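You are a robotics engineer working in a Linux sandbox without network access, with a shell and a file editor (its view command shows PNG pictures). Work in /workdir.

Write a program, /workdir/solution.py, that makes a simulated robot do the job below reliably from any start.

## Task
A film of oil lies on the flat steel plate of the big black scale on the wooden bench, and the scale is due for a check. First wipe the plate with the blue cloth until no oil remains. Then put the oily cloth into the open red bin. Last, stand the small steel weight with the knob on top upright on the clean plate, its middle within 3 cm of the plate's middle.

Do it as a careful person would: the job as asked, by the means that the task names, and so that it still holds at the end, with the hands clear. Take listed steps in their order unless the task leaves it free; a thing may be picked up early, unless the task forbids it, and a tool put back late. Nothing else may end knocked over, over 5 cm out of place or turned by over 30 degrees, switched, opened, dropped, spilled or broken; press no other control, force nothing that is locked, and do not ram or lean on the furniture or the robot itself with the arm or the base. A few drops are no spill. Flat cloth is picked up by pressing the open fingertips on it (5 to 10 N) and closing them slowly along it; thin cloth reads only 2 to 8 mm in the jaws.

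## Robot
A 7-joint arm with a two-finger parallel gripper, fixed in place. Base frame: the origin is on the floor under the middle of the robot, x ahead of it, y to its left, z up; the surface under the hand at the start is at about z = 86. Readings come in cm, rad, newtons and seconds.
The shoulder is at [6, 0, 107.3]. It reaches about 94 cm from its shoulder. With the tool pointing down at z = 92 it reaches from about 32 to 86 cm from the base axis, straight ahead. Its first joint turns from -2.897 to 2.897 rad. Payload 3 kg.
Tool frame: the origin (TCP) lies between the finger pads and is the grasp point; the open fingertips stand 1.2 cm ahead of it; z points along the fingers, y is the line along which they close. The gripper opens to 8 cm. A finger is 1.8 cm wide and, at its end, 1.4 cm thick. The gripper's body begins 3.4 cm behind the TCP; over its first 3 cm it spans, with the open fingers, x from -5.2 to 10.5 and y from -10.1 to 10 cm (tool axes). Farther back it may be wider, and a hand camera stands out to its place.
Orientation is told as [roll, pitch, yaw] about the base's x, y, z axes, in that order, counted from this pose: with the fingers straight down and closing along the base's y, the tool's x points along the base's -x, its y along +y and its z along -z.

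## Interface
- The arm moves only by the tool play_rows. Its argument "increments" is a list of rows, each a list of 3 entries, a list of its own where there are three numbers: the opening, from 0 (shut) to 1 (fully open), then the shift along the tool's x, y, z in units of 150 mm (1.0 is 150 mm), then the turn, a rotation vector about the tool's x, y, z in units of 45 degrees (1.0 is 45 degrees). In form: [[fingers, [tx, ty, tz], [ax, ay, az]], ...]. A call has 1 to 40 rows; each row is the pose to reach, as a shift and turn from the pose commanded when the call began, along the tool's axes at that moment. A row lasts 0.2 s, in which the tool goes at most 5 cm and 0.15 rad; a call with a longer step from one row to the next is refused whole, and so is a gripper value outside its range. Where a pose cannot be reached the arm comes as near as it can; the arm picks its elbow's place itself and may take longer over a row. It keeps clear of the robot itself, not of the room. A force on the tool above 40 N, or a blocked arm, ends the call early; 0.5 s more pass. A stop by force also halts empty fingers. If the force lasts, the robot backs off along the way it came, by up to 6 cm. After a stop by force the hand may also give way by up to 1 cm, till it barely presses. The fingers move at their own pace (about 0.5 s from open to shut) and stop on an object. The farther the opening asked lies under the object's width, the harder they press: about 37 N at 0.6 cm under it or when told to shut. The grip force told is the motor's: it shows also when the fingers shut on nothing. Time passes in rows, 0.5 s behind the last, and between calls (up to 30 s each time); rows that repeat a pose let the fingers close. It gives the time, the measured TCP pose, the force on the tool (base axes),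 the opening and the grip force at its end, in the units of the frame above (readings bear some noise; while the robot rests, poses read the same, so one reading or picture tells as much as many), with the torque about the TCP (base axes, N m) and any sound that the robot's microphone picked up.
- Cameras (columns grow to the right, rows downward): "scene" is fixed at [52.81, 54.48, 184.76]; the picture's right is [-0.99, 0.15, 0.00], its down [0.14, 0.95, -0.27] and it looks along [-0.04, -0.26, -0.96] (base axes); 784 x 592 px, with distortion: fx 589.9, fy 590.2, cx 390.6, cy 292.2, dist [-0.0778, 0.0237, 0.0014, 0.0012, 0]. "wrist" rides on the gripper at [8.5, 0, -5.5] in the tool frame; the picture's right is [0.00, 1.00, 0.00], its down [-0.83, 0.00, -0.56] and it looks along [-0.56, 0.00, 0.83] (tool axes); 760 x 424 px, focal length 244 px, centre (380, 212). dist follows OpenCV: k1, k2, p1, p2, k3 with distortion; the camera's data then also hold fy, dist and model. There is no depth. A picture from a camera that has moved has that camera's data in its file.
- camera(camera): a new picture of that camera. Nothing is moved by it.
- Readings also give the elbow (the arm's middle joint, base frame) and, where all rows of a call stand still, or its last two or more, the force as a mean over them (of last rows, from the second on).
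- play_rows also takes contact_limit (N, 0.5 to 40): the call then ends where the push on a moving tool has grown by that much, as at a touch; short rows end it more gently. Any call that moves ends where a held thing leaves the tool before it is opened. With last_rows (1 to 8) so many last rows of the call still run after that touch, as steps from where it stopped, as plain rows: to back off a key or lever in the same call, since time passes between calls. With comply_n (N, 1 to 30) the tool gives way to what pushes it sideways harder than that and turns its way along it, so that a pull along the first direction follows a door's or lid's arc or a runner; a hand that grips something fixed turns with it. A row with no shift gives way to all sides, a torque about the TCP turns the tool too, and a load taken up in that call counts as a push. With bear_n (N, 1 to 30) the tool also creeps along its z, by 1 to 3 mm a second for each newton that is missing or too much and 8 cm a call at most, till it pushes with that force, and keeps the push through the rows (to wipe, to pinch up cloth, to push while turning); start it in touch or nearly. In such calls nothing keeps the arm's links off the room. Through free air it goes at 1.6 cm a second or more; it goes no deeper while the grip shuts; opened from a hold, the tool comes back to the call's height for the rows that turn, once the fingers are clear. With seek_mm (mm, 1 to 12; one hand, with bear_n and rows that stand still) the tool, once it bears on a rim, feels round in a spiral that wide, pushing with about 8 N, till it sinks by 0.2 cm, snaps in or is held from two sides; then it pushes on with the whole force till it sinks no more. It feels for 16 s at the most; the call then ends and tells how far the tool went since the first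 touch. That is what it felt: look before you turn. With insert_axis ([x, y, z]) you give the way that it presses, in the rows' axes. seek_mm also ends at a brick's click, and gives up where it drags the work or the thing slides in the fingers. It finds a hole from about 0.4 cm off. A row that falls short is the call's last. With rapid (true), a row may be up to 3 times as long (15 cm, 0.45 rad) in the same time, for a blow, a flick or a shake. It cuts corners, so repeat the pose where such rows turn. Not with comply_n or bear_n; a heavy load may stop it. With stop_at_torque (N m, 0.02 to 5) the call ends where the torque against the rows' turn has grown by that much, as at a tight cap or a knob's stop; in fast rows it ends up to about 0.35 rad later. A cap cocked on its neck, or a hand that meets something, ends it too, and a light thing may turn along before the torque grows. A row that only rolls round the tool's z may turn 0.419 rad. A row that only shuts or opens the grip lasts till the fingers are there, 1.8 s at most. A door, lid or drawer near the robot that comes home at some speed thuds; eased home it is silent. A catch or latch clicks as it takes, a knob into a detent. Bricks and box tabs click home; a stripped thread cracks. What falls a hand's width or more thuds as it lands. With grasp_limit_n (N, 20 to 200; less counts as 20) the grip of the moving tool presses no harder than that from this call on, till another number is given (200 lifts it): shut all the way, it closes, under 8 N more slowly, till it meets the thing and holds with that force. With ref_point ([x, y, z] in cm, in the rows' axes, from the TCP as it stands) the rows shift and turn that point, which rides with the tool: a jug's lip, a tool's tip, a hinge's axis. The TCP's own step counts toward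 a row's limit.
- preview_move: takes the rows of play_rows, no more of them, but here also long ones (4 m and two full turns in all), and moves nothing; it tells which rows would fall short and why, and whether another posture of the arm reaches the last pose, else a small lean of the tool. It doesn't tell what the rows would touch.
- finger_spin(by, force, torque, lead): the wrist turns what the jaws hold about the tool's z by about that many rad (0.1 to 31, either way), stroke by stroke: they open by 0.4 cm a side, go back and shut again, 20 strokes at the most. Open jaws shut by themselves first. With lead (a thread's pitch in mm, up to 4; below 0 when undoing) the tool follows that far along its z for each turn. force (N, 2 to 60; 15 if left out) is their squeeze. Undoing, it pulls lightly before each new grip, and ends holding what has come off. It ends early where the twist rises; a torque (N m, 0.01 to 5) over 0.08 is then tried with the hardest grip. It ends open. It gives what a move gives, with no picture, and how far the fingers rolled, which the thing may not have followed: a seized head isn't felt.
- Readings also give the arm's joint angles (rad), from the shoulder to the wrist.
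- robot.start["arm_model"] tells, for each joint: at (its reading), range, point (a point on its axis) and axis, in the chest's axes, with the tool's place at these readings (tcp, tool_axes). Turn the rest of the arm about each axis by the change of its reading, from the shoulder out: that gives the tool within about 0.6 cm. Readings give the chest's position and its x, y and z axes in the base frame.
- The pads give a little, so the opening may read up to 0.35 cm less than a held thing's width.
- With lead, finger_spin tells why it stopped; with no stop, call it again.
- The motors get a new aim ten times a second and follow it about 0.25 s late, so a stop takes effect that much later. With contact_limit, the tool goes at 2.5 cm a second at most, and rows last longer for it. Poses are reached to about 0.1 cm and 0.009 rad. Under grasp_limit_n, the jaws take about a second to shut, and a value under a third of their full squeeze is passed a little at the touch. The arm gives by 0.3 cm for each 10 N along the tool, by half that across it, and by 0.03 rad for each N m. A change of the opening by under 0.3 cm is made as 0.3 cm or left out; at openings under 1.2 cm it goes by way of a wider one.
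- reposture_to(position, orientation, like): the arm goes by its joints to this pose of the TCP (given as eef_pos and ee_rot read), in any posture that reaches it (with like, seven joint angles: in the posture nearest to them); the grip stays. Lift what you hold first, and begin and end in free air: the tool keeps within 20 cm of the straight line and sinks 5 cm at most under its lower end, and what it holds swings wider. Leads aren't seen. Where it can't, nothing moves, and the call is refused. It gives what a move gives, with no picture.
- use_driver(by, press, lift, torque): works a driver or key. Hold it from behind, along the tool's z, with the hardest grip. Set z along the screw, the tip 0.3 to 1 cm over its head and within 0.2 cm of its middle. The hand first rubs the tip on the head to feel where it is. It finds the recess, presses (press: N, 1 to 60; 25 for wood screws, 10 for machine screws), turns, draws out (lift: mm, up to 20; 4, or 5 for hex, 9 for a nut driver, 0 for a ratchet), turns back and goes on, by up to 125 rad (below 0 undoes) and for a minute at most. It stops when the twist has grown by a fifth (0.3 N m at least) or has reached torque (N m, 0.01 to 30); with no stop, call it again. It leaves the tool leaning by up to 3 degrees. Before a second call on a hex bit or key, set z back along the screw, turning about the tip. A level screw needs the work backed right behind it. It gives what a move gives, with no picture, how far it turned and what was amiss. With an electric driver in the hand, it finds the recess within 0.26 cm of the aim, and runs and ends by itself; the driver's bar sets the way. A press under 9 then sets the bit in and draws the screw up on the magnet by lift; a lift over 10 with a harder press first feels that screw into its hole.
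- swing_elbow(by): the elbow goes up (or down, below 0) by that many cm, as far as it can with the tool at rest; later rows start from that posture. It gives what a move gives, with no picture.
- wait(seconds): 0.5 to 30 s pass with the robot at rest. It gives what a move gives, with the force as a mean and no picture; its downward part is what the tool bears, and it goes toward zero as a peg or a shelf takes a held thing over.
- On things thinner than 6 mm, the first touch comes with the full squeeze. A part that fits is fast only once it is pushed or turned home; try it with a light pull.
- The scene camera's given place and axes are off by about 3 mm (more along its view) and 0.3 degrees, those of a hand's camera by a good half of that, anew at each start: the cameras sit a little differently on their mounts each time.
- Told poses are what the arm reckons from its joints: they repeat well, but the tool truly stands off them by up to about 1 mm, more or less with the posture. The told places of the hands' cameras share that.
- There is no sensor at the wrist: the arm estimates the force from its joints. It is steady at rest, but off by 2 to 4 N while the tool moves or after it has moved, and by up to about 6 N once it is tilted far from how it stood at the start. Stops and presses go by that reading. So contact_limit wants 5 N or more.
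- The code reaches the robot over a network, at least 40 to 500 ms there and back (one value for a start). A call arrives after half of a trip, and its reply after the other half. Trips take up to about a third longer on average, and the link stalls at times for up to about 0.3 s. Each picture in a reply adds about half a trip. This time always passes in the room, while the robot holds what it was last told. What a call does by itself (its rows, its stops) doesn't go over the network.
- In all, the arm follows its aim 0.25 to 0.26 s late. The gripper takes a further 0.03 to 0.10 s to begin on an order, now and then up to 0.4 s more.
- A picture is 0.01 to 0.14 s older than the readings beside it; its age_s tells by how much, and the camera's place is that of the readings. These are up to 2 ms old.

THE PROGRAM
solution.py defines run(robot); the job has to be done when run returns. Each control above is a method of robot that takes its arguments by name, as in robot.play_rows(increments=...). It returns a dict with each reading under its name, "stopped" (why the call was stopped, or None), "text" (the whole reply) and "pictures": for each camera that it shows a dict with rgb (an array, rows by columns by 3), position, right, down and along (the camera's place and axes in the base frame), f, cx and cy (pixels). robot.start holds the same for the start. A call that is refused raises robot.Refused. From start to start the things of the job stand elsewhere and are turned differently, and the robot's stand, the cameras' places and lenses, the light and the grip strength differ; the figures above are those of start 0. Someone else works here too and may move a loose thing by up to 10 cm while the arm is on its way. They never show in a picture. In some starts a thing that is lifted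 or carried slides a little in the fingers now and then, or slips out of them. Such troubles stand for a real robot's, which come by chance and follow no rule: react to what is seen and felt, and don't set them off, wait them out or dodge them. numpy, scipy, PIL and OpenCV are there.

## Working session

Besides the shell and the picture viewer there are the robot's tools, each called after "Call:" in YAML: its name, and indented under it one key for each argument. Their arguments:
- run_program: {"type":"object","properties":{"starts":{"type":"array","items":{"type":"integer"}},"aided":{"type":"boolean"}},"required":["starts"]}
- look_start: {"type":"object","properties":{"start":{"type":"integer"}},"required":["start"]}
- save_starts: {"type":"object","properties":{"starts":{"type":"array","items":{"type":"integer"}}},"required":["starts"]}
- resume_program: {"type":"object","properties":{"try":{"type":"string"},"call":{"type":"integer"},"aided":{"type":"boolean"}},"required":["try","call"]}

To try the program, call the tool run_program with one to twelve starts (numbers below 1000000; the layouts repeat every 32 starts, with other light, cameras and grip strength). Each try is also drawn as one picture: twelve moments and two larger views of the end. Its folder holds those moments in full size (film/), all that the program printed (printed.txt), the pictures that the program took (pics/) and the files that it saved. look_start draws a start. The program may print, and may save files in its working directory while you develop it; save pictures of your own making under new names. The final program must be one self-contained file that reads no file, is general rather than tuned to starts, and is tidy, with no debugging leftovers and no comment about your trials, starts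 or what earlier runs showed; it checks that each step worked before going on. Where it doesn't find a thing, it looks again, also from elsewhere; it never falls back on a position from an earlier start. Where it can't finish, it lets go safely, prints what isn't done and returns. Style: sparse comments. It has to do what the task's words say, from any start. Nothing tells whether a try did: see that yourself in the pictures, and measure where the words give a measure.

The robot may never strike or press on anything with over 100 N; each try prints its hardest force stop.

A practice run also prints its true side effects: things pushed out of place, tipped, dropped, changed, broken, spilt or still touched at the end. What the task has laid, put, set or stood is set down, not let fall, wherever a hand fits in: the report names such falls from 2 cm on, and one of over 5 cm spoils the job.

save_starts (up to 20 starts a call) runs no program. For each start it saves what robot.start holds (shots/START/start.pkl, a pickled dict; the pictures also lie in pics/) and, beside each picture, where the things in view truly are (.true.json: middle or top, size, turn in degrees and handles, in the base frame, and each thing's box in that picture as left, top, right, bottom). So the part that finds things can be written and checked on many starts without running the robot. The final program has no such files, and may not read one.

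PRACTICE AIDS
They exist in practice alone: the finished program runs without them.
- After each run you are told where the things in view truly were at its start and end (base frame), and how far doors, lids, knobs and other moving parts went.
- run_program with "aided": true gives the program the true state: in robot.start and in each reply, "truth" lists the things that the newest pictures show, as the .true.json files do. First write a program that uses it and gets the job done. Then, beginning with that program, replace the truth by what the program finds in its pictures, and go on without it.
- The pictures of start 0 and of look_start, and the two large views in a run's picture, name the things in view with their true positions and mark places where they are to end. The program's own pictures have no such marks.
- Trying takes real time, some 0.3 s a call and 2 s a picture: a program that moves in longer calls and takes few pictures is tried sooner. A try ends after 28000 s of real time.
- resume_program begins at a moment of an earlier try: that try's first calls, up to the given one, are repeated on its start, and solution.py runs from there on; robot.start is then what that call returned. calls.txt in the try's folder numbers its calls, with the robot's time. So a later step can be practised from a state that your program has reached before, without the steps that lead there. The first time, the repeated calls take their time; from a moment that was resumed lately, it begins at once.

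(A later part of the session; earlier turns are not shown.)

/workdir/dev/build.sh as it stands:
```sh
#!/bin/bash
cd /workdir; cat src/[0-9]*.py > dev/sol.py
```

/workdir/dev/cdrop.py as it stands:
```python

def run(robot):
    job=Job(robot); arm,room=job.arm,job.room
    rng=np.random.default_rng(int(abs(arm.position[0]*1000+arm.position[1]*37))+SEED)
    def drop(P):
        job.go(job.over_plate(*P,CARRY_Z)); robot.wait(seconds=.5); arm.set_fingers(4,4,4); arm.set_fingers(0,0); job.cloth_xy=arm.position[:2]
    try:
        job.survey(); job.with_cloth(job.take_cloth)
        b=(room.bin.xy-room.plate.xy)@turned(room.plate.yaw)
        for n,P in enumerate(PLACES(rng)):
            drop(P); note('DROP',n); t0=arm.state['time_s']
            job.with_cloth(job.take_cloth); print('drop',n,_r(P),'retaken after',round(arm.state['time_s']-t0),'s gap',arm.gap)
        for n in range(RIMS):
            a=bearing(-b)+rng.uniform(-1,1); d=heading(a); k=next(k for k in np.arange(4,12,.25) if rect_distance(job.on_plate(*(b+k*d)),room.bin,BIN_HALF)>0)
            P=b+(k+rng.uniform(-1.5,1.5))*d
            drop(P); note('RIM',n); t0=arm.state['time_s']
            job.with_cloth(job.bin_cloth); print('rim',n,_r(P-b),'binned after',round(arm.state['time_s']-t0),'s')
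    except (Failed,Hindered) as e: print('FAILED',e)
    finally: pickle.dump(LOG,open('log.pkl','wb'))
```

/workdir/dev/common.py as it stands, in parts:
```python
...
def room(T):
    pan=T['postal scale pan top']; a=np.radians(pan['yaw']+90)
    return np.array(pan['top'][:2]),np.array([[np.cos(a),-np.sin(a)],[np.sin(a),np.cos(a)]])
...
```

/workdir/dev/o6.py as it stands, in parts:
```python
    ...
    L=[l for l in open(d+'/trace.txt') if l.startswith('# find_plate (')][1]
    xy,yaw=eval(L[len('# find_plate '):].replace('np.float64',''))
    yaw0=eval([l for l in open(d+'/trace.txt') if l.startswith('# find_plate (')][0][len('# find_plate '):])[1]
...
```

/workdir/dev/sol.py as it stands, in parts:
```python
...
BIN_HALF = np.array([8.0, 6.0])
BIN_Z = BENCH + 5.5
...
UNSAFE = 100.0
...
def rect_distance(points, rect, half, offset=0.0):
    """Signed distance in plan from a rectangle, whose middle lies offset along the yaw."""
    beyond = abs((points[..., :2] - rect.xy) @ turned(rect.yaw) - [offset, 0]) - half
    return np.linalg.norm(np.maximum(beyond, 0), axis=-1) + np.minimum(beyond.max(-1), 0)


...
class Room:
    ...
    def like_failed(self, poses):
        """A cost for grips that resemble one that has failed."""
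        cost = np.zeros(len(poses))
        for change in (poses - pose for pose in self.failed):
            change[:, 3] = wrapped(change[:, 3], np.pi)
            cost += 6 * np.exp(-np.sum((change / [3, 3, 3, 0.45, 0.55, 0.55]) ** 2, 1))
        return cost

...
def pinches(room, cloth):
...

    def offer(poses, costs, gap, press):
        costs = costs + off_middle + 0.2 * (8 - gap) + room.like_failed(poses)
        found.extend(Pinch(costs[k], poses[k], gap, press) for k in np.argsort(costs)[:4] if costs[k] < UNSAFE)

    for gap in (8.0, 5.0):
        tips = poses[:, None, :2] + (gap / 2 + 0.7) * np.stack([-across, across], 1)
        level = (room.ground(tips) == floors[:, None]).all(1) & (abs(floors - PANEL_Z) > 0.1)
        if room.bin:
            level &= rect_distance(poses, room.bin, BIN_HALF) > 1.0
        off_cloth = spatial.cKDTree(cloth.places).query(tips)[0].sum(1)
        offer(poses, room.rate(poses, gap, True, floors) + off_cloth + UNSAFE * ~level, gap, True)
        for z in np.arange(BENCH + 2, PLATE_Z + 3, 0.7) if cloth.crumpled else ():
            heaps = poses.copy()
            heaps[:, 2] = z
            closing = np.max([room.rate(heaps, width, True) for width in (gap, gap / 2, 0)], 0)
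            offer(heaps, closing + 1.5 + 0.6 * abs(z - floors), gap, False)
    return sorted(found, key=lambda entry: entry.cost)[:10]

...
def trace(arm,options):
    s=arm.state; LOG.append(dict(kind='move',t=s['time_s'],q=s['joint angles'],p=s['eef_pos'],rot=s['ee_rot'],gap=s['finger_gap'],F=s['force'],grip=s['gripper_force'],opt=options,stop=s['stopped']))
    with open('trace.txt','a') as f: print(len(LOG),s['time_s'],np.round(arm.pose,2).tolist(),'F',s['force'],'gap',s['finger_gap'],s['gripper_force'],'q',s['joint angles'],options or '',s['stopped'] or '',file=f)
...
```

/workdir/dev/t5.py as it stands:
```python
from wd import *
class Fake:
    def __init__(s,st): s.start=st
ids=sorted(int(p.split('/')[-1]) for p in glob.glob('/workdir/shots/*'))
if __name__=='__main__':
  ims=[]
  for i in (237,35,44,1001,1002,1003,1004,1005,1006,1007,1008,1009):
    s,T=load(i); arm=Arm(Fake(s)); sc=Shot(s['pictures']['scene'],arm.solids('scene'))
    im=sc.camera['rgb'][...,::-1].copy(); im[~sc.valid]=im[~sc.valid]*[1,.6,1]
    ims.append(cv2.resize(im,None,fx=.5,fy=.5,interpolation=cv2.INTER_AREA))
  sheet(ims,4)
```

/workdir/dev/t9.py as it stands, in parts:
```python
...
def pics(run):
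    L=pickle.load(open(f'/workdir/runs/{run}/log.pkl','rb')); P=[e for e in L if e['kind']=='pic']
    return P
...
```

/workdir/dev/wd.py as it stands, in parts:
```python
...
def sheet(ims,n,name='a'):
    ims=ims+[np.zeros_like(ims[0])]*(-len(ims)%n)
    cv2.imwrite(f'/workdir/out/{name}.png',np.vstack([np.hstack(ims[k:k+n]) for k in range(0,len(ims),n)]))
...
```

Call:
run_program:
  starts: [244,1,17,3]
  aided: true

```text
start 244: the program ran to its end; ended at 141 s after 68 calls; force stops 0; side effects: bench cloth was laid on the spill, not wiped over it; picture: runs/024_start244/film.png
truly, at the start (base frame, cm): microfiber cloth middle [53.2, 50.8, 86.1], its own corners [[43.4, 61.1, 86.2], [42.9, 41.6, 86.1], [62.1, 40.9, 86.1], [63.1, 60.5, 86.1]], 100% lying open; reject bin middle [31.7, 43.7, 88.7], turned -104.0 degrees; check weight middle [70.6, 57.0, 88.7], turned 50.0 degrees; postal scale pan top top [46.6, 21.0, 91.2], turned -90.0 degrees; postal scale tare button middle [31.3, 11.8, 89.1], slid to -0.0 (shut 0.0, open 0.2); postal scale pan middle [46.6, 21.0, 90.9], slid to 0.0 (shut -0.1, open 0.9); sensor housing middle [55.0, -10.0, 87.2], turned -107.0 degrees; postal scale middle [43.1, 20.5, 87.7], turned -90.0 degrees; insert press ram middle [80.0, 2.0, 113.6], slid to -0.0 (shut -0.2, open 7.2); insert press lever middle [80.9, -3.8, 124.7], turned to -0.0 degrees (shut 0.0, open 75.0); sensor housing middle [55.0, -17.0, 87.2], turned -101.0 degrees; postal scale power switch middle [31.1, 30.4, 89.2], turned to -9.0 degrees (shut -9.0, open 9.0)
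truly, at the end (base frame, cm): microfiber cloth middle [31.9, 42.2, 88.4], its own corners [[31.0, 42.8, 86.6], [29.2, 33.3, 90.9], [36.9, 41.6, 89.5], [33.1, 43.1, 86.8]], 31% lying open; reject bin middle [31.8, 43.8, 88.7], turned -104.0 degrees; check weight middle [70.6, 57.0, 88.7], turned 50.0 degrees; postal scale pan top top [46.6, 21.0, 91.2], turned -90.0 degrees; postal scale pan middle [46.6, 21.0, 90.9], slid to -0.0 (shut -0.1, open 0.9); postal scale power switch middle [31.1, 30.4, 89.2], turned to -9.0 degrees (shut -9.0, open 9.0); postal scale middle [43.1, 20.5, 87.7], turned -90.0 degrees; magnifier lamp head middle [14.0, 60.4, 120.7], turned to 0.1 degrees (shut -45.0, open 45.0); color fan deck purple leaf middle [45.2, 67.3, 89.1], turned to 42.0 degrees (shut -80.0, open 80.0); color fan deck pink leaf middle [44.3, 68.2, 88.8], turned to 30.0 degrees (shut -80.0, open 80.0); color fan deck red leaf middle [43.6, 69.2, 88.4], turned to 18.0 degrees (shut -80.0, open 80.0); color fan deck orange leaf middle [43.2, 70.4, 88.1], turned to 6.0 degrees (shut -80.0, open 80.0)
truly, parts that move: postal scale tare button slides from 0 (shut) to 2 (open) mm: -0 at the start, -0 to -0 on the way, -0 at the end; postal scale pan slides from -1 (shut) to 9 (open) mm: 0 at the start, 0 to 0.5 on the way, -0 at the end; insert press ram slides from -2 (shut) to 72 (open) mm: -0 at the start, -0 to -0 on the way, -0 at the end; insert press lever turns from 0 (shut) to 75 (open) degrees: -0 at the start, -0 to -0 on the way, -0 at the end; postal scale power switch turns from -9 (shut) to 9 (open) degrees: -9 at the start, -9 to -9 on the way, -9 at the end; insert press power switch turns from -9 (shut) to 9 (open) degrees: -9 at the start, -9 to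 -9 on the way, -9 at the end; color fan deck purple leaf turns from -80 (shut) to 80 (open) degrees: 42 at the start, 42 to 42 on the way, 42 at the end; color fan deck pink leaf turns from -80 (shut) to 80 (open) degrees: 30 at the start, 30 to 30 on the way, 30 at the end
drop 0 [0.32, 9.17] retaken after 29 s gap 0.62
drop 1 [-10.39, 12.96] retaken after 21 s gap 0.31
drop 2 [-9.94, 13.42] retaken after 23 s gap 0.36
rim 0 [4.61, -1.47] binned after 2 s

start 1: the program ran to its end; ended at 175 s after 116 calls; force stops 0; side effects: bench cloth was laid on the spill, not wiped over it; picture: runs/024_start1/film.png
truly, at the start (base frame, cm): microfiber cloth middle [53.2, 55.8, 86.1], its own corners [[43.4, 66.1, 86.2], [42.9, 46.6, 86.1], [62.1, 45.9, 86.1], [63.1, 65.5, 86.1]], 100% lying open; reject bin middle [32.2, 59.8, 88.7], turned 27.0 degrees; check weight middle [66.0, 36.9, 88.7], turned -53.0 degrees; postal scale pan top top [46.6, 26.0, 91.2], turned -90.0 degrees; postal scale tare button middle [31.3, 16.8, 89.1], slid to -0.0 (shut 0.0, open 0.2); postal scale pan middle [46.6, 26.0, 90.9], slid to 0.0 (shut -0.1, open 0.9); postal scale middle [43.1, 25.5, 87.7], turned -90.0 degrees; postal scale power switch middle [31.1, 35.4, 89.2], turned to -9.0 degrees (shut -9.0, open 9.0); sensor housing middle [55.0, -5.0, 87.2], turned -107.0 degrees; sensor housing middle [55.0, -12.0, 87.2], turned -101.0 degrees; insert press ram middle [80.0, 7.0, 113.6], slid to -0.0 (shut -0.2, open 7.2)
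truly, at the end (base frame, cm): microfiber cloth middle [23.4, 50.5, 87.7], its own corners [[24.1, 55.6, 85.3], [25.5, 54.2, 86.1], [23.8, 53.2, 89.1], [15.6, 47.1, 86.6]], 24% lying open; reject bin middle [32.2, 59.8, 88.7], turned 27.0 degrees; check weight middle [66.0, 36.9, 88.7], turned -53.0 degrees; postal scale pan top top [46.6, 26.0, 91.2], turned -90.0 degrees; sensor housing middle [55.0, -5.0, 87.2], turned -107.0 degrees; sensor housing middle [55.0, -12.0, 87.2], turned -101.0 degrees; insert press ram middle [80.0, 7.0, 113.6], slid to -0.0 (shut -0.2, open 7.2); postal scale pan middle [46.6, 26.0, 90.9], slid to 0.0 (shut -0.1, open 0.9); postal scale tare button middle [31.3, 16.8, 89.1], slid to -0.0 (shut 0.0, open 0.2); postal scale middle [43.1, 25.5, 87.7], turned -90.0 degrees; insert press lever middle [80.9, 1.2, 124.7], turned to -0.0 degrees (shut 0.0, open 75.0); idler wheel middle [55.0, -22.0, 86.8], turned -90.0 degrees; insert press sliding jig middle [77.7, 7.0, 88.2], slid to 0.0 (shut 0.0, open 10.0); insert press power switch middle [80.6, 18.5, 90.8], turned to -9.0 degrees (shut -9.0, open 9.0); arbor press ram middle [80.0, -22.0, 110.7], slid to 0.0 (shut -0.2, open 7.2); postal scale power switch middle [31.1, 35.4, 89.2], turned to -9.0 degrees (shut -9.0, open 9.0)
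truly, parts that move: postal scale tare button slides from 0 (shut) to 2 (open) mm: -0 at the start, -0 to -0 on the way, -0 at the end; postal scale pan slides from -1 (shut) to 9 (open) mm: 0 at the start, 0 to 0.4 on the way, 0 at the end; postal scale power switch turns from -9 (shut) to 9 (open) degrees: -9 at the start, -9 to -9 on the way, -9 at the end; insert press ram slides from -2 (shut) to 72 (open) mm: -0 at the start, -0 to -0 on the way, -0 at the end; insert press power switch turns from -9 (shut) to 9 (open) degrees: -9 at the start, -9 to -9 on the way, -9 at the end; insert press sliding jig slides from 0 (shut) to 100 (open) mm: 0 at the start, 0 to 0 on the way, 0 at the end; color fan deck purple leaf turns from -80 (shut) to 80 (open) degrees: 42 at the start, 42 to 42 on the way, 42 at the end; color fan deck pink leaf turns from -80 (shut) to 80 (open) degrees: 30 at the start, 30 to 30 on the way, 30 at the end
drop 0 [5.47, 11.1] retaken after 25 s gap 0.49
drop 1 [-7.45, 10.04] retaken after 22 s gap 0.74
drop 2 [-9.79, 10.74] retaken after 18 s gap 0.72
FAILED the cloth was not found

start 17: the program ran to its end; ended at 173 s after 92 calls; force stops 0; side effects: bench cloth was laid on the spill, not wiped over it; picture: runs/024_start17/film.png
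truly, at the start (base frame, cm): microfiber cloth middle [53.2, 45.8, 86.1], its own corners [[43.4, 56.1, 86.2], [42.9, 36.6, 86.1], [62.1, 35.9, 86.1], [63.1, 55.5, 86.1]], 100% lying open; reject bin middle [32.2, 40.9, 88.7], turned -27.0 degrees; check weight middle [67.5, 39.7, 88.7], turned -88.0 degrees; postal scale pan top top [46.6, 16.0, 91.2], turned -90.0 degrees; postal scale power switch middle [31.1, 25.4, 89.2], turned to -9.0 degrees (shut -9.0, open 9.0); color fan deck purple leaf middle [45.2, 62.3, 89.1], turned to 42.0 degrees (shut -80.0, open 80.0); color fan deck pink leaf middle [44.3, 63.2, 88.8], turned to 30.0 degrees (shut -80.0, open 80.0); color fan deck red leaf middle [43.6, 64.2, 88.4], turned to 18.0 degrees (shut -80.0, open 80.0); color fan deck orange leaf middle [43.1, 65.4, 88.1], turned to 6.0 degrees (shut -80.0, open 80.0); color fan deck yellow leaf middle [42.9, 66.6, 87.7], turned to -6.0 degrees (shut -80.0, open 80.0); color fan deck middle [43.0, 66.0, 87.8], turned -80.0 degrees; color fan deck green leaf middle [43.0, 67.9, 87.3], turned to -18.0 degrees (shut -80.0, open 80.0); magnifier lamp arm middle [14.0, 78.9, 118.7], turned to 0.0 degrees (shut -50.0, open 50.0); color fan deck teal leaf middle [43.3, 69.1, 87.0], turned to -30.0 degrees (shut -80.0, open 80.0); postal scale pan middle [46.6, 16.0, 90.9], slid to 0.0 (shut -0.1, open 0.9); color fan deck blue leaf middle [43.8, 70.2, 86.6], turned to -42.0 degrees (shut -80.0, open 80.0)
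truly, at the end (base frame, cm): microfiber cloth middle [30.0, 42.0, 88.1], its own corners [[27.8, 48.4, 86.4], [27.7, 39.2, 86.4], [35.3, 42.7, 86.4], [28.6, 45.2, 86.6]], 23% lying open; reject bin middle [32.3, 41.5, 88.7], turned -24.0 degrees; check weight middle [67.5, 39.7, 88.7], turned -88.0 degrees; postal scale pan top top [46.6, 16.0, 91.2], turned -90.0 degrees; postal scale pan middle [46.6, 16.0, 90.9], slid to -0.0 (shut -0.1, open 0.9); postal scale power switch middle [31.1, 25.4, 89.2], turned to -9.0 degrees (shut -9.0, open 9.0); postal scale middle [43.1, 15.5, 87.7], turned -90.0 degrees; postal scale tare button middle [31.3, 6.8, 89.1], slid to -0.0 (shut 0.0, open 0.2); color fan deck purple leaf middle [45.2, 62.3, 89.1], turned to 42.0 degrees (shut -80.0, open 80.0); magnifier lamp head middle [14.0, 55.4, 120.7], turned to 0.1 degrees (shut -45.0, open 45.0); color fan deck pink leaf middle [44.3, 63.2, 88.8], turned to 30.0 degrees (shut -80.0, open 80.0); color fan deck red leaf middle [43.6, 64.2, 88.4], turned to 18.0 degrees (shut -80.0, open 80.0); color fan deck orange leaf middle [43.1, 65.4, 88.1], turned to 6.0 degrees (shut -80.0, open 80.0); color fan deck yellow leaf middle [42.9, 66.6, 87.7], turned to -6.0 degrees (shut -80.0, open 80.0); color fan deck middle [43.0, 66.0, 87.8], turned -80.0 degrees
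truly, parts that move: postal scale power switch turns from -9 (shut) to 9 (open) degrees: -9 at the start, -9 to -9 on the way, -9 at the end; color fan deck purple leaf turns from -80 (shut) to 80 (open) degrees: 42 at the start, 42 to 42 on the way, 42 at the end; color fan deck pink leaf turns from -80 (shut) to 80 (open) degrees: 30 at the start, 30 to 30 on the way, 30 at the end; color fan deck red leaf turns from -80 (shut) to 80 (open) degrees: 18 at the start, 18 to 18 on the way, 18 at the end; color fan deck orange leaf turns from -80 (shut) to 80 (open) degrees: 6 at the start, 6 to 6 on the way, 6 at the end; color fan deck yellow leaf turns from -80 (shut) to 80 (open) degrees: -6 at the start, -6 to -6 on the way, -6 at the end; color fan deck green leaf turns from -80 (shut) to 80 (open) degrees: -18 at the start, -18 to -18 on the way, -18 at the end; magnifier lamp arm turns from -50 (shut) to 50 (open) degrees: 0 at the start, 0 to 0 on the way, 0 at the end
drop 0 [2.67, 9.44] retaken after 25 s gap 0.54
drop 1 [-8.87, 12.82] retaken after 19 s gap 0.65
drop 2 [-7.41, 11.39] retaken after 18 s gap 0.76
rim 0 [9.52, -0.44] binned after 53 s

start 3: the program ran to its end; ended at 208 s after 107 calls; force stops 0; side effects: bench cloth was laid on the spill, not wiped over it; picture: runs/024_start3/film.png
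truly, at the start (base frame, cm): microfiber cloth middle [53.2, 50.8, 86.1], its own corners [[43.4, 61.1, 86.2], [42.9, 41.6, 86.1], [62.1, 40.9, 86.1], [63.1, 60.5, 86.1]], 100% lying open; reject bin middle [31.6, 45.4, 88.7], turned 70.0 degrees; check weight middle [70.2, 23.8, 88.7], turned 149.0 degrees; postal scale pan top top [46.6, 21.0, 91.2], turned -90.0 degrees; postal scale pan middle [46.6, 21.0, 90.9], slid to 0.0 (shut -0.1, open 0.9); postal scale tare button middle [31.3, 11.8, 89.1], slid to -0.0 (shut 0.0, open 0.2); postal scale middle [43.1, 20.5, 87.7], turned -90.0 degrees; postal scale power switch middle [31.1, 30.4, 89.2], turned to -9.0 degrees (shut -9.0, open 9.0); insert press ram middle [80.0, 2.0, 113.6], slid to -0.0 (shut -0.2, open 7.2); sensor housing middle [55.0, -10.0, 87.2], turned -107.0 degrees
truly, at the end (base frame, cm): microfiber cloth middle [37.5, 18.0, 94.9], its own corners [[38.9, 16.5, 95.8], [36.2, 17.6, 91.2], [41.9, 17.3, 92.7], [41.9, 18.9, 91.9]], 15% lying open; reject bin middle [36.8, 25.1, 94.0], turned 87.0 degrees; check weight middle [70.2, 23.8, 88.7], turned 149.0 degrees; postal scale pan top top [46.6, 21.0, 91.2], turned -90.0 degrees; postal scale pan middle [46.6, 21.0, 90.9], slid to 0.01 (shut -0.1, open 0.9); postal scale middle [43.1, 20.5, 87.7], turned -90.0 degrees; postal scale tare button middle [31.3, 11.8, 89.1], slid to -0.0 (shut 0.0, open 0.2); insert press ram middle [80.0, 2.0, 113.6], slid to -0.0 (shut -0.2, open 7.2); insert press power switch middle [80.6, 13.5, 90.8], turned to -9.0 degrees (shut -9.0, open 9.0); disc magnet middle [87.0, 34.0, 107.6], turned -90.0 degrees; washer middle [86.0, 26.0, 93.9], turned -90.0 degrees; star knob middle [86.5, 36.5, 101.8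], turned -6.0 degrees; hardware cabinet springs drawer middle [90.2, 26.0, 108.8], slid to 0.0 (shut 0.0, open 12.5); hardware cabinet clips drawer middle [90.2, 26.0, 102.0], slid to 0.0 (shut 0.0, open 12.5); insert press sliding jig middle [77.7, 2.0, 88.2], slid to 0.0 (shut 0.0, open 10.0); sensor housing middle [55.0, -10.0, 87.2], turned -107.0 degrees
truly, parts that move: postal scale pan slides from -1 (shut) to 9 (open) mm: 0 at the start, 0 to 0.5 on the way, 0.1 at the end; postal scale tare button slides from 0 (shut) to 2 (open) mm: -0 at the start, -0 to -0 on the way, -0 at the end; postal scale power switch turns from -9 (shut) to 9 (open) degrees: -9 at the start, -9 to -9 on the way, -9 at the end; insert press ram slides from -2 (shut) to 72 (open) mm: -0 at the start, -0 to -0 on the way, -0 at the end; insert press power switch turns from -9 (shut) to 9 (open) degrees: -9 at the start, -9 to -9 on the way, -9 at the end; hardware cabinet knobs drawer slides from 0 (shut) to 125 (open) mm: 0 at the start, 0 to 0 on the way, 0 at the end; hardware cabinet springs drawer slides from 0 (shut) to 125 (open) mm: 0 at the start, 0 to 0 on the way, 0 at the end; hardware cabinet clips drawer slides from 0 (shut) to 125 (open) mm: 0 at the start, 0 to 0 on the way, 0 at the end
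drop 0 [0.07, 11.49] retaken after 33 s gap 0.51
drop 1 [-9.59, 10.57] retaken after 19 s gap 0.43
drop 2 [-9.79, 8.72] retaken after 19 s gap 0.54
rim 0 [1.33, -8.12] binned after 75 s
```

```bash
cd /workdir; awk '/# RIM/{c=1} c' runs/024_start3/trace.txt | grep -v 'find_plate\|find_wall' | sed 's/ q \[[^]]*\]//; s/stopped in row/row/; s/the force on the tool changed.*/force/; s/; the commanded.*//; s/np.float64//' | cut -c1-150 | head -28; cd dev; python - <<'E'
from t9 import *
import re
ims=[]
for run,n in (('024_start3',3),('024_start1',3)):
    t=open(f'/workdir/runs/{run}/trace.txt').read().split('# RIM')[1]; ks=[int(k) for k in re.findall(r'# pic \w+ (\d+)',t)]
    P=pics(run); ims+=[cv2.resize(P[k]['pic']['rgb'][...,::-1],(520,330)) for k in ks[:n]]
sheet(ims,3)
E
```

```text
# RIM 0
56 134.8 [42.01, 33.52, 110.97, 0.56, -0.0, 0.0] F [0.0, 0.3, 0.6] gap 8.0 0.1  
# pic wrist 11
# find_bin ([31.47, 44.68], 1.22)
# cloth_at_bin [32.25, 12.88]
58 137.2 [32.53, 37.18, 111.13, 0.95, 0.0, -0.0] F [1.2, -0.2, 1.4] gap 8.0 0.0  
# pic wrist 12
# find_cloth ([32.38, 39.01], 96.48)
60 141.4 [32.34, 39.2, 99.43, -0.33, 0.0, -0.0] F [0.9, 0.3, 0.4] gap 8.0 0.0  
# pic wrist 13
62 143.3 [32.28, 39.04, 95.4, -0.33, 0.0, -0.0] F [-0.5, 1.0, 0.6] gap 8.0 0.0  
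63 146.9 [32.28, 39.13, 89.38, -0.33, 0.0, -0.0] F [-0.4, 1.6, 1.4] gap 8.0 0.1 {'contact_limit': 6} 
64 150.6 [32.27, 39.11, 89.39, -0.33, -0.0, 0.01] F [0.0, 0.4, 0.6] gap 0.85 24.7  
65 153.1 [32.23, 39.14, 107.03, -0.33, -0.0, 0.0] F [0.5, 0.8, -0.1] gap 0.85 24.3  
66 155.5 [42.66, 32.89, 110.98, 0.57, 0.0, -0.0] F [1.0, 1.1, -1.7] gap 0.85 24.0  
# pic wrist 14
# find_bin None
68 158.3 [46.5, 12.99, 109.91, -0.0, -0.0, 0.0] F [-0.7, 0.9, 0.1] gap 0.85 24.4  
# pic scene 15
# find_bin ([37.92, 17.29], -0.02)
70 162.9 [51.34, 26.49, 111.01, 1.98, 0.0, 0.01] F [-0.2, 0.0, 0.2] gap 0.85 24.5  
# pic wrist 16
# find_bin None
72 167.4 [46.5, 12.94, 110.14, 0.01, 0.0, -0.0] F [-0.1, 1.4, -1.1] gap 0.85 24.1  
# pic scene 17
# find_bin ([38.59, 17.26], -0.05)
74 172.0 [51.8, 26.86, 110.91, 2.01, 0.0, -0.0] F [0.9, -0.6, 0.6] gap 0.85 24.2  
# pic wrist 18
```

View /workdir/out/a.png

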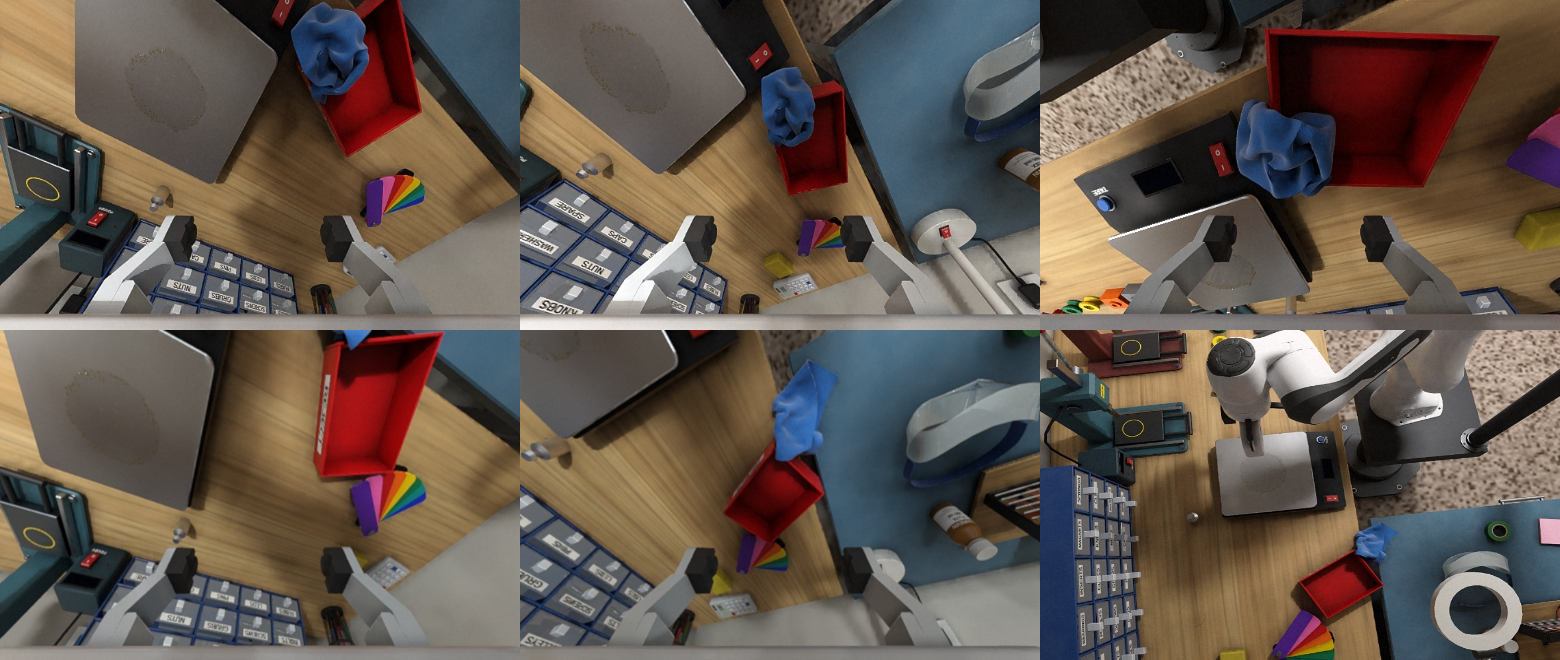

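```bash
cd /workdir; python - <<'E'
p='src/60_plan.py'; s=open(p).read()
s=s.replace('''    def offer(poses, costs, gap, press):
        costs = costs + off_middle + 0.2 * (8 - gap) + room.like_failed(poses)
''','''    def offer(poses, costs, gap, press):
        costs = costs + off_middle + 0.2 * (8 - gap) + room.like_failed(poses)
        if room.bin:
            sweep = poses[:, :2] + np.linspace(-gap / 2 - 1, gap / 2 + 1, 9)[:, None, None] * across
            grips_bin = (abs(rect_distance(sweep, room.bin, BIN_HALF)).min(0) < 1.8) & (poses[:, 2] < BIN_Z + 1.6)
            costs += UNSAFE * grips_bin
''')
s=s.replace('''        if room.bin:
            level &= rect_distance(poses, room.bin, BIN_HALF) > 1.0
''','')
open(p,'w').write(s)
E
bash dev/build.sh; sed -i 's/rng.uniform(-1,1); d=/rng.uniform(-.3,.3); d=/' dev/cdrop.py
(cat dev/sol.py; echo "SEED=2; RIMS=1; PLACES=lambda r:[]"; cat dev/cdrop.py) > solution.py
```

```text
(no output)
```

Call:
run_program:
  starts: [3,17,20,22]
  aided: true

```text
start 3: the program ran to its end; ended at 84 s after 43 calls; force stops 0; side effects: none; picture: runs/025_start3/film.png
truly, at the start (base frame, cm): microfiber cloth middle [53.2, 50.8, 86.1], its own corners [[43.4, 61.1, 86.2], [42.9, 41.6, 86.1], [62.1, 40.9, 86.1], [63.1, 60.5, 86.1]], 100% lying open; reject bin middle [31.6, 45.4, 88.7], turned 70.0 degrees; check weight middle [70.2, 23.8, 88.7], turned 149.0 degrees; postal scale pan top top [46.6, 21.0, 91.2], turned -90.0 degrees; postal scale pan middle [46.6, 21.0, 90.9], slid to 0.0 (shut -0.1, open 0.9); postal scale tare button middle [31.3, 11.8, 89.1], slid to -0.0 (shut 0.0, open 0.2); postal scale middle [43.1, 20.5, 87.7], turned -90.0 degrees; postal scale power switch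 middle [31.1, 30.4, 89.2], turned to -9.0 degrees (shut -9.0, open 9.0); insert press ram middle [80.0, 2.0, 113.6], slid to -0.0 (shut -0.2, open 7.2); sensor housing middle [55.0, -10.0, 87.2], turned -107.0 degrees
truly, at the end (base frame, cm): microfiber cloth middle [33.3, 44.5, 88.1], its own corners [[36.9, 51.5, 86.4], [40.2, 40.6, 88.7], [31.9, 51.7, 86.7], [33.8, 45.8, 86.6]], 31% lying open; reject bin middle [31.6, 45.4, 88.7], turned 70.0 degrees; check weight middle [70.2, 23.8, 88.7], turned 149.0 degrees; postal scale pan top top [46.6, 21.0, 91.2], turned -90.0 degrees; postal scale pan middle [46.6, 21.0, 90.9], slid to -0.0 (shut -0.1, open 0.9); postal scale power switch middle [31.1, 30.4, 89.2], turned to -9.0 degrees (shut -9.0, open 9.0); postal scale middle [43.1, 20.5, 87.7], turned -90.0 degrees; postal scale tare button middle [31.3, 11.8, 89.1], slid to -0.0 (shut 0.0, open 0.2); magnifier lamp head middle [14.0, 60.4, 120.7], turned to 0.1 degrees (shut -45.0, open 45.0); color fan deck purple leaf middle [45.2, 67.3, 89.1], turned to 42.0 degrees (shut -80.0, open 80.0); color fan deck pink leaf middle [44.3, 68.2, 88.8], turned to 30.0 degrees (shut -80.0, open 80.0); color fan deck red leaf middle [43.6, 69.2, 88.4], turned to 18.0 degrees (shut -80.0, open 80.0); color fan deck orange leaf middle [43.2, 70.4, 88.1], turned to 6.0 degrees (shut -80.0, open 80.0)
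truly, parts that move: postal scale pan slides from -1 (shut) to 9 (open) mm: 0 at the start, 0 to 0.5 on the way, -0 at the end; postal scale tare button slides from 0 (shut) to 2 (open) mm: -0 at the start, -0 to -0 on the way, -0 at the end; postal scale power switch turns from -9 (shut) to 9 (open) degrees: -9 at the start, -9 to -9 on the way, -9 at the end; insert press ram slides from -2 (shut) to 72 (open) mm: -0 at the start, -0 to -0 on the way, -0 at the end; insert press power switch turns from -9 (shut) to 9 (open) degrees: -9 at the start, -9 to -9 on the way, -9 at the end; hardware cabinet knobs drawer slides from 0 (shut) to 125 (open) mm: 0 at the start, 0 to 0 on the way, 0 at the end; hardware cabinet springs drawer slides from 0 (shut) to 125 (open) mm: 0 at the start, 0 to 0 on the way, 0 at the end; hardware cabinet clips drawer slides from 0 (shut) to 125 (open) mm: 0 at the start, 0 to 0 on the way, 0 at the end
rim 0 [2.42, -9.15] binned after 45 s

start 17: the program ran to its end; ended at 137 s after 67 calls; force stops 0; side effects: none; picture: runs/025_start17/film.png
truly, at the start (base frame, cm): microfiber cloth middle [53.2, 45.8, 86.1], its own corners [[43.4, 56.1, 86.2], [42.9, 36.6, 86.1], [62.1, 35.9, 86.1], [63.1, 55.5, 86.1]], 100% lying open; reject bin middle [32.2, 40.9, 88.7], turned -27.0 degrees; check weight middle [67.5, 39.7, 88.7], turned -88.0 degrees; postal scale pan top top [46.6, 16.0, 91.2], turned -90.0 degrees; postal scale power switch middle [31.1, 25.4, 89.2], turned to -9.0 degrees (shut -9.0, open 9.0); color fan deck purple leaf middle [45.2, 62.3, 89.1], turned to 42.0 degrees (shut -80.0, open 80.0); color fan deck pink leaf middle [44.3, 63.2, 88.8], turned to 30.0 degrees (shut -80.0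, open 80.0); color fan deck red leaf middle [43.6, 64.2, 88.4], turned to 18.0 degrees (shut -80.0, open 80.0); color fan deck orange leaf middle [43.1, 65.4, 88.1], turned to 6.0 degrees (shut -80.0, open 80.0); color fan deck yellow leaf middle [42.9, 66.6, 87.7], turned to -6.0 degrees (shut -80.0, open 80.0); color fan deck middle [43.0, 66.0, 87.8], turned -80.0 degrees; color fan deck green leaf middle [43.0, 67.9, 87.3], turned to -18.0 degrees (shut -80.0, open 80.0); magnifier lamp arm middle [14.0, 78.9, 118.7], turned to 0.0 degrees (shut -50.0, open 50.0); color fan deck teal leaf middle [43.3, 69.1, 87.0], turned to -30.0 degrees (shut -80.0, open 80.0); postal scale pan middle [46.6, 16.0, 90.9], slid to 0.0 (shut -0.1, open 0.9); color fan deck blue leaf middle [43.8, 70.2, 86.6], turned to -42.0 degrees (shut -80.0, open 80.0)
truly, at the end (base frame, cm): microfiber cloth middle [31.1, 40.2, 87.8], its own corners [[31.2, 36.7, 87.0], [27.5, 37.8, 86.4], [34.2, 33.9, 86.8], [31.4, 44.4, 86.4]], 29% lying open; reject bin middle [32.3, 40.7, 88.7], turned -27.0 degrees; check weight middle [67.5, 39.7, 88.7], turned -88.0 degrees; postal scale pan top top [46.6, 16.0, 91.2], turned -90.0 degrees; postal scale pan middle [46.6, 16.0, 90.9], slid to 0.0 (shut -0.1, open 0.9); postal scale power switch middle [31.1, 25.4, 89.2], turned to -9.0 degrees (shut -9.0, open 9.0); postal scale middle [43.1, 15.5, 87.7], turned -90.0 degrees; postal scale tare button middle [31.3, 6.8, 89.1], slid to -0.0 (shut 0.0, open 0.2); color fan deck purple leaf middle [45.2, 62.3, 89.1], turned to 42.0 degrees (shut -80.0, open 80.0); magnifier lamp head middle [14.0, 55.4, 120.7], turned to 0.1 degrees (shut -45.0, open 45.0); color fan deck pink leaf middle [44.3,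 63.2, 88.8], turned to 30.0 degrees (shut -80.0, open 80.0); color fan deck red leaf middle [43.6, 64.2, 88.4], turned to 18.0 degrees (shut -80.0, open 80.0); color fan deck orange leaf middle [43.1, 65.4, 88.1], turned to 6.0 degrees (shut -80.0, open 80.0); color fan deck yellow leaf middle [42.9, 66.6, 87.7], turned to -6.0 degrees (shut -80.0, open 80.0)
truly, parts that move: postal scale power switch turns from -9 (shut) to 9 (open) degrees: -9 at the start, -9 to -9 on the way, -9 at the end; color fan deck purple leaf turns from -80 (shut) to 80 (open) degrees: 42 at the start, 42 to 42 on the way, 42 at the end; color fan deck pink leaf turns from -80 (shut) to 80 (open) degrees: 30 at the start, 30 to 30 on the way, 30 at the end; color fan deck red leaf turns from -80 (shut) to 80 (open) degrees: 18 at the start, 18 to 18 on the way, 18 at the end; color fan deck orange leaf turns from -80 (shut) to 80 (open) degrees: 6 at the start, 6 to 6 on the way, 6 at the end; color fan deck yellow leaf turns from -80 (shut) to 80 (open) degrees: -6 at the start, -6 to -6 on the way, -6 at the end; color fan deck green leaf turns from -80 (shut) to 80 (open) degrees: -18 at the start, -18 to -18 on the way, -18 at the end; magnifier lamp arm turns from -50 (shut) to 50 (open) degrees: 0 at the start, 0 to 0 on the way, 0 at the end
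rim 0 [4.49, -8.24] binned after 102 s

start 20: the program ran to its end; ended at 89 s after 42 calls; force stops 0; side effects: none; picture: runs/025_start20/film.png
truly, at the start (base frame, cm): microfiber cloth middle [53.2, 50.8, 86.1], its own corners [[43.4, 61.1, 86.2], [42.9, 41.6, 86.1], [62.1, 40.9, 86.1], [63.1, 60.5, 86.1]], 100% lying open; reject bin middle [31.7, 43.7, 88.7], turned -104.0 degrees; check weight middle [70.6, 57.0, 88.7], turned 50.0 degrees; postal scale pan top top [46.6, 21.0, 91.2], turned -90.0 degrees; magnifier lamp head middle [14.0, 60.4, 120.7], turned to 0.1 degrees (shut -45.0, open 45.0); magnifier lamp arm middle [14.0, 83.9, 118.7], turned to 0.0 degrees (shut -50.0, open 50.0); postal scale power switch middle [31.1, 30.4, 89.2], turned to -9.0 degrees (shut -9.0, open 9.0); color fan deck purple leaf middle [45.2, 67.3, 89.1], turned to 42.0 degrees (shut -80.0, open 80.0); color fan deck pink leaf middle [44.3, 68.2, 88.8], turned to 30.0 degrees (shut -80.0, open 80.0); color fan deck red leaf middle [43.6, 69.2, 88.4], turned to 18.0 degrees (shut -80.0, open 80.0); color fan deck orange leaf middle [43.2, 70.4, 88.1], turned to 6.0 degrees (shut -80.0, open 80.0); color fan deck yellow leaf middle [42.9, 71.6, 87.7], turned to -6.0 degrees (shut -80.0, open 80.0); color fan deck middle [43.0, 71.0, 87.8], turned -80.0 degrees; color fan deck green leaf middle [43.0, 72.9, 87.3], turned to -18.0 degrees (shut -80.0, open 80.0); color fan deck teal leaf middle [43.3, 74.1, 87.0], turned to -30.0 degrees (shut -80.0, open 80.0)
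truly, at the end (base frame, cm): microfiber cloth middle [33.3, 45.5, 88.2], its own corners [[41.3, 44.8, 88.7], [31.2, 46.0, 86.4], [31.6, 43.0, 87.5], [33.0, 45.1, 86.4]], 28% lying open; reject bin middle [31.7, 43.7, 88.7], turned -104.0 degrees; check weight middle [70.6, 57.0, 88.7], turned 50.0 degrees; postal scale pan top top [46.6, 21.0, 91.2], turned -90.0 degrees; postal scale pan middle [46.6, 21.0, 90.9], slid to 0.0 (shut -0.1, open 0.9); postal scale power switch middle [31.1, 30.4, 89.2], turned to -9.0 degrees (shut -9.0, open 9.0); postal scale middle [43.1, 20.5, 87.7], turned -90.0 degrees; postal scale tare button middle [31.3, 11.8, 89.1], slid to -0.0 (shut 0.0, open 0.2); color fan deck purple leaf middle [45.2, 67.3, 89.1], turned to 42.0 degrees (shut -80.0, open 80.0); magnifier lamp head middle [14.0, 60.4, 120.7], turned to 0.1 degrees (shut -45.0, open 45.0); color fan deck pink leaf middle [44.3, 68.2, 88.8], turned to 30.0 degrees (shut -80.0, open 80.0); color fan deck red leaf middle [43.6, 69.2, 88.4], turned to 18.0 degrees (shut -80.0, open 80.0); star knob middle [86.5, 36.5, 101.8], turned -6.0 degrees; color fan deck orange leaf middle [43.2, 70.4, 88.1], turned to 6.0 degrees (shut -80.0, open 80.0)
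truly, parts that move: magnifier lamp head turns from -45 (shut) to 45 (open) degrees: 0.1 at the start, 0.1 to 0.1 on the way, 0.1 at the end; magnifier lamp arm turns from -50 (shut) to 50 (open) degrees: 0 at the start, 0 to 0 on the way, 0 at the end; postal scale power switch turns from -9 (shut) to 9 (open) degrees: -9 at the start, -9 to -9 on the way, -9 at the end; color fan deck purple leaf turns from -80 (shut) to 80 (open) degrees: 42 at the start, 42 to 42 on the way, 42 at the end; color fan deck pink leaf turns from -80 (shut) to 80 (open) degrees: 30 at the start, 30 to 30 on the way, 30 at the end; color fan deck red leaf turns from -80 (shut) to 80 (open) degrees: 18 at the start, 18 to 18 on the way, 18 at the end; color fan deck orange leaf turns from -80 (shut) to 80 (open) degrees: 6 at the start, 6 to 6 on the way, 6 at the end; color fan deck yellow leaf turns from -80 (shut) to 80 (open) degrees: -6 at the start, -6 to -6 on the way, -6 at the end
rim 0 [3.18, -10.03] binned after 46 s

start 22: the program ran to its end; ended at 77 s after 39 calls; force stops 0; side effects: none; picture: runs/025_start22/film.png
truly, at the start (base frame, cm): microfiber cloth middle [53.2, 50.8, 86.1], its own corners [[43.4, 61.1, 86.2], [42.9, 41.6, 86.1], [62.1, 40.9, 86.1], [63.1, 60.5, 86.1]], 100% lying open; reject bin middle [32.2, 44.2, 88.7], turned 42.0 degrees; check weight middle [75.6, 25.8, 88.7], turned -104.0 degrees; postal scale pan top top [46.6, 21.0, 91.2], turned -90.0 degrees; postal scale pan middle [46.6, 21.0, 90.9], slid to 0.0 (shut -0.1, open 0.9); postal scale middle [43.1, 20.5, 87.7], turned -90.0 degrees; postal scale tare button middle [31.3, 11.8, 89.1], slid to -0.0 (shut 0.0, open 0.2); postal scale power switch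 middle [31.1, 30.4, 89.2], turned to -9.0 degrees (shut -9.0, open 9.0); insert press ram middle [80.0, 2.0, 113.6], slid to -0.0 (shut -0.2, open 7.2); sensor housing middle [55.0, -10.0, 87.2], turned -107.0 degrees; insert press lever middle [80.9, -3.8, 124.7], turned to -0.0 degrees (shut 0.0, open 75.0); insert press power switch middle [80.6, 13.5, 90.8], turned to -9.0 degrees (shut -9.0, open 9.0); insert press sliding jig middle [77.7, 2.0, 88.2], slid to 0.0 (shut 0.0, open 10.0); sensor housing middle [55.0, -17.0, 87.2], turned -101.0 degrees
truly, at the end (base frame, cm): microfiber cloth middle [31.7, 41.4, 89.6], its own corners [[32.2, 42.0, 86.5], [34.7, 45.5, 86.4], [28.8, 43.9, 86.4], [35.6, 40.6, 88.0]], 20% lying open; reject bin middle [32.2, 44.2, 88.7], turned 42.0 degrees; check weight middle [75.6, 25.8, 88.7], turned -104.0 degrees; postal scale pan top top [46.6, 21.0, 91.2], turned -90.0 degrees; postal scale pan middle [46.6, 21.0, 90.9], slid to 0.0 (shut -0.1, open 0.9); postal scale power switch middle [31.1, 30.4, 89.2], turned to -9.0 degrees (shut -9.0, open 9.0); postal scale middle [43.1, 20.5, 87.7], turned -90.0 degrees; color fan deck purple leaf middle [45.2, 67.3, 89.1], turned to 42.0 degrees (shut -80.0, open 80.0); magnifier lamp head middle [14.0, 60.4, 120.7], turned to 0.1 degrees (shut -45.0, open 45.0); color fan deck pink leaf middle [44.3, 68.2, 88.8], turned to 30.0 degrees (shut -80.0, open 80.0); color fan deck red leaf middle [43.6, 69.2, 88.4], turned to 18.0 degrees (shut -80.0, open 80.0); star knob middle [86.5, 36.5, 101.8], turned -6.0 degrees; color fan deck orange leaf middle [43.2, 70.4, 88.1], turned to 6.0 degrees (shut -80.0, open 80.0)
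truly, parts that move: postal scale pan slides from -1 (shut) to 9 (open) mm: 0 at the start, 0 to 0 on the way, 0 at the end; postal scale tare button slides from 0 (shut) to 2 (open) mm: -0 at the start, -0 to -0 on the way, -0 at the end; postal scale power switch turns from -9 (shut) to 9 (open) degrees: -9 at the start, -9 to -9 on the way, -9 at the end; insert press ram slides from -2 (shut) to 72 (open) mm: -0 at the start, -0 to -0 on the way, -0 at the end; insert press lever turns from 0 (shut) to 75 (open) degrees: -0 at the start, -0 to -0 on the way, -0 at the end; insert press power switch turns from -9 (shut) to 9 (open) degrees: -9 at the start, -9 to -9 on the way, -9 at the end; insert press sliding jig slides from 0 (shut) to 100 (open) mm: 0 at the start, 0 to 0 on the way, 0 at the end; color fan deck purple leaf turns from -80 (shut) to 80 (open) degrees: 42 at the start, 42 to 42 on the way, 42 at the end
rim 0 [2.76, -4.84] binned after 41 s
```

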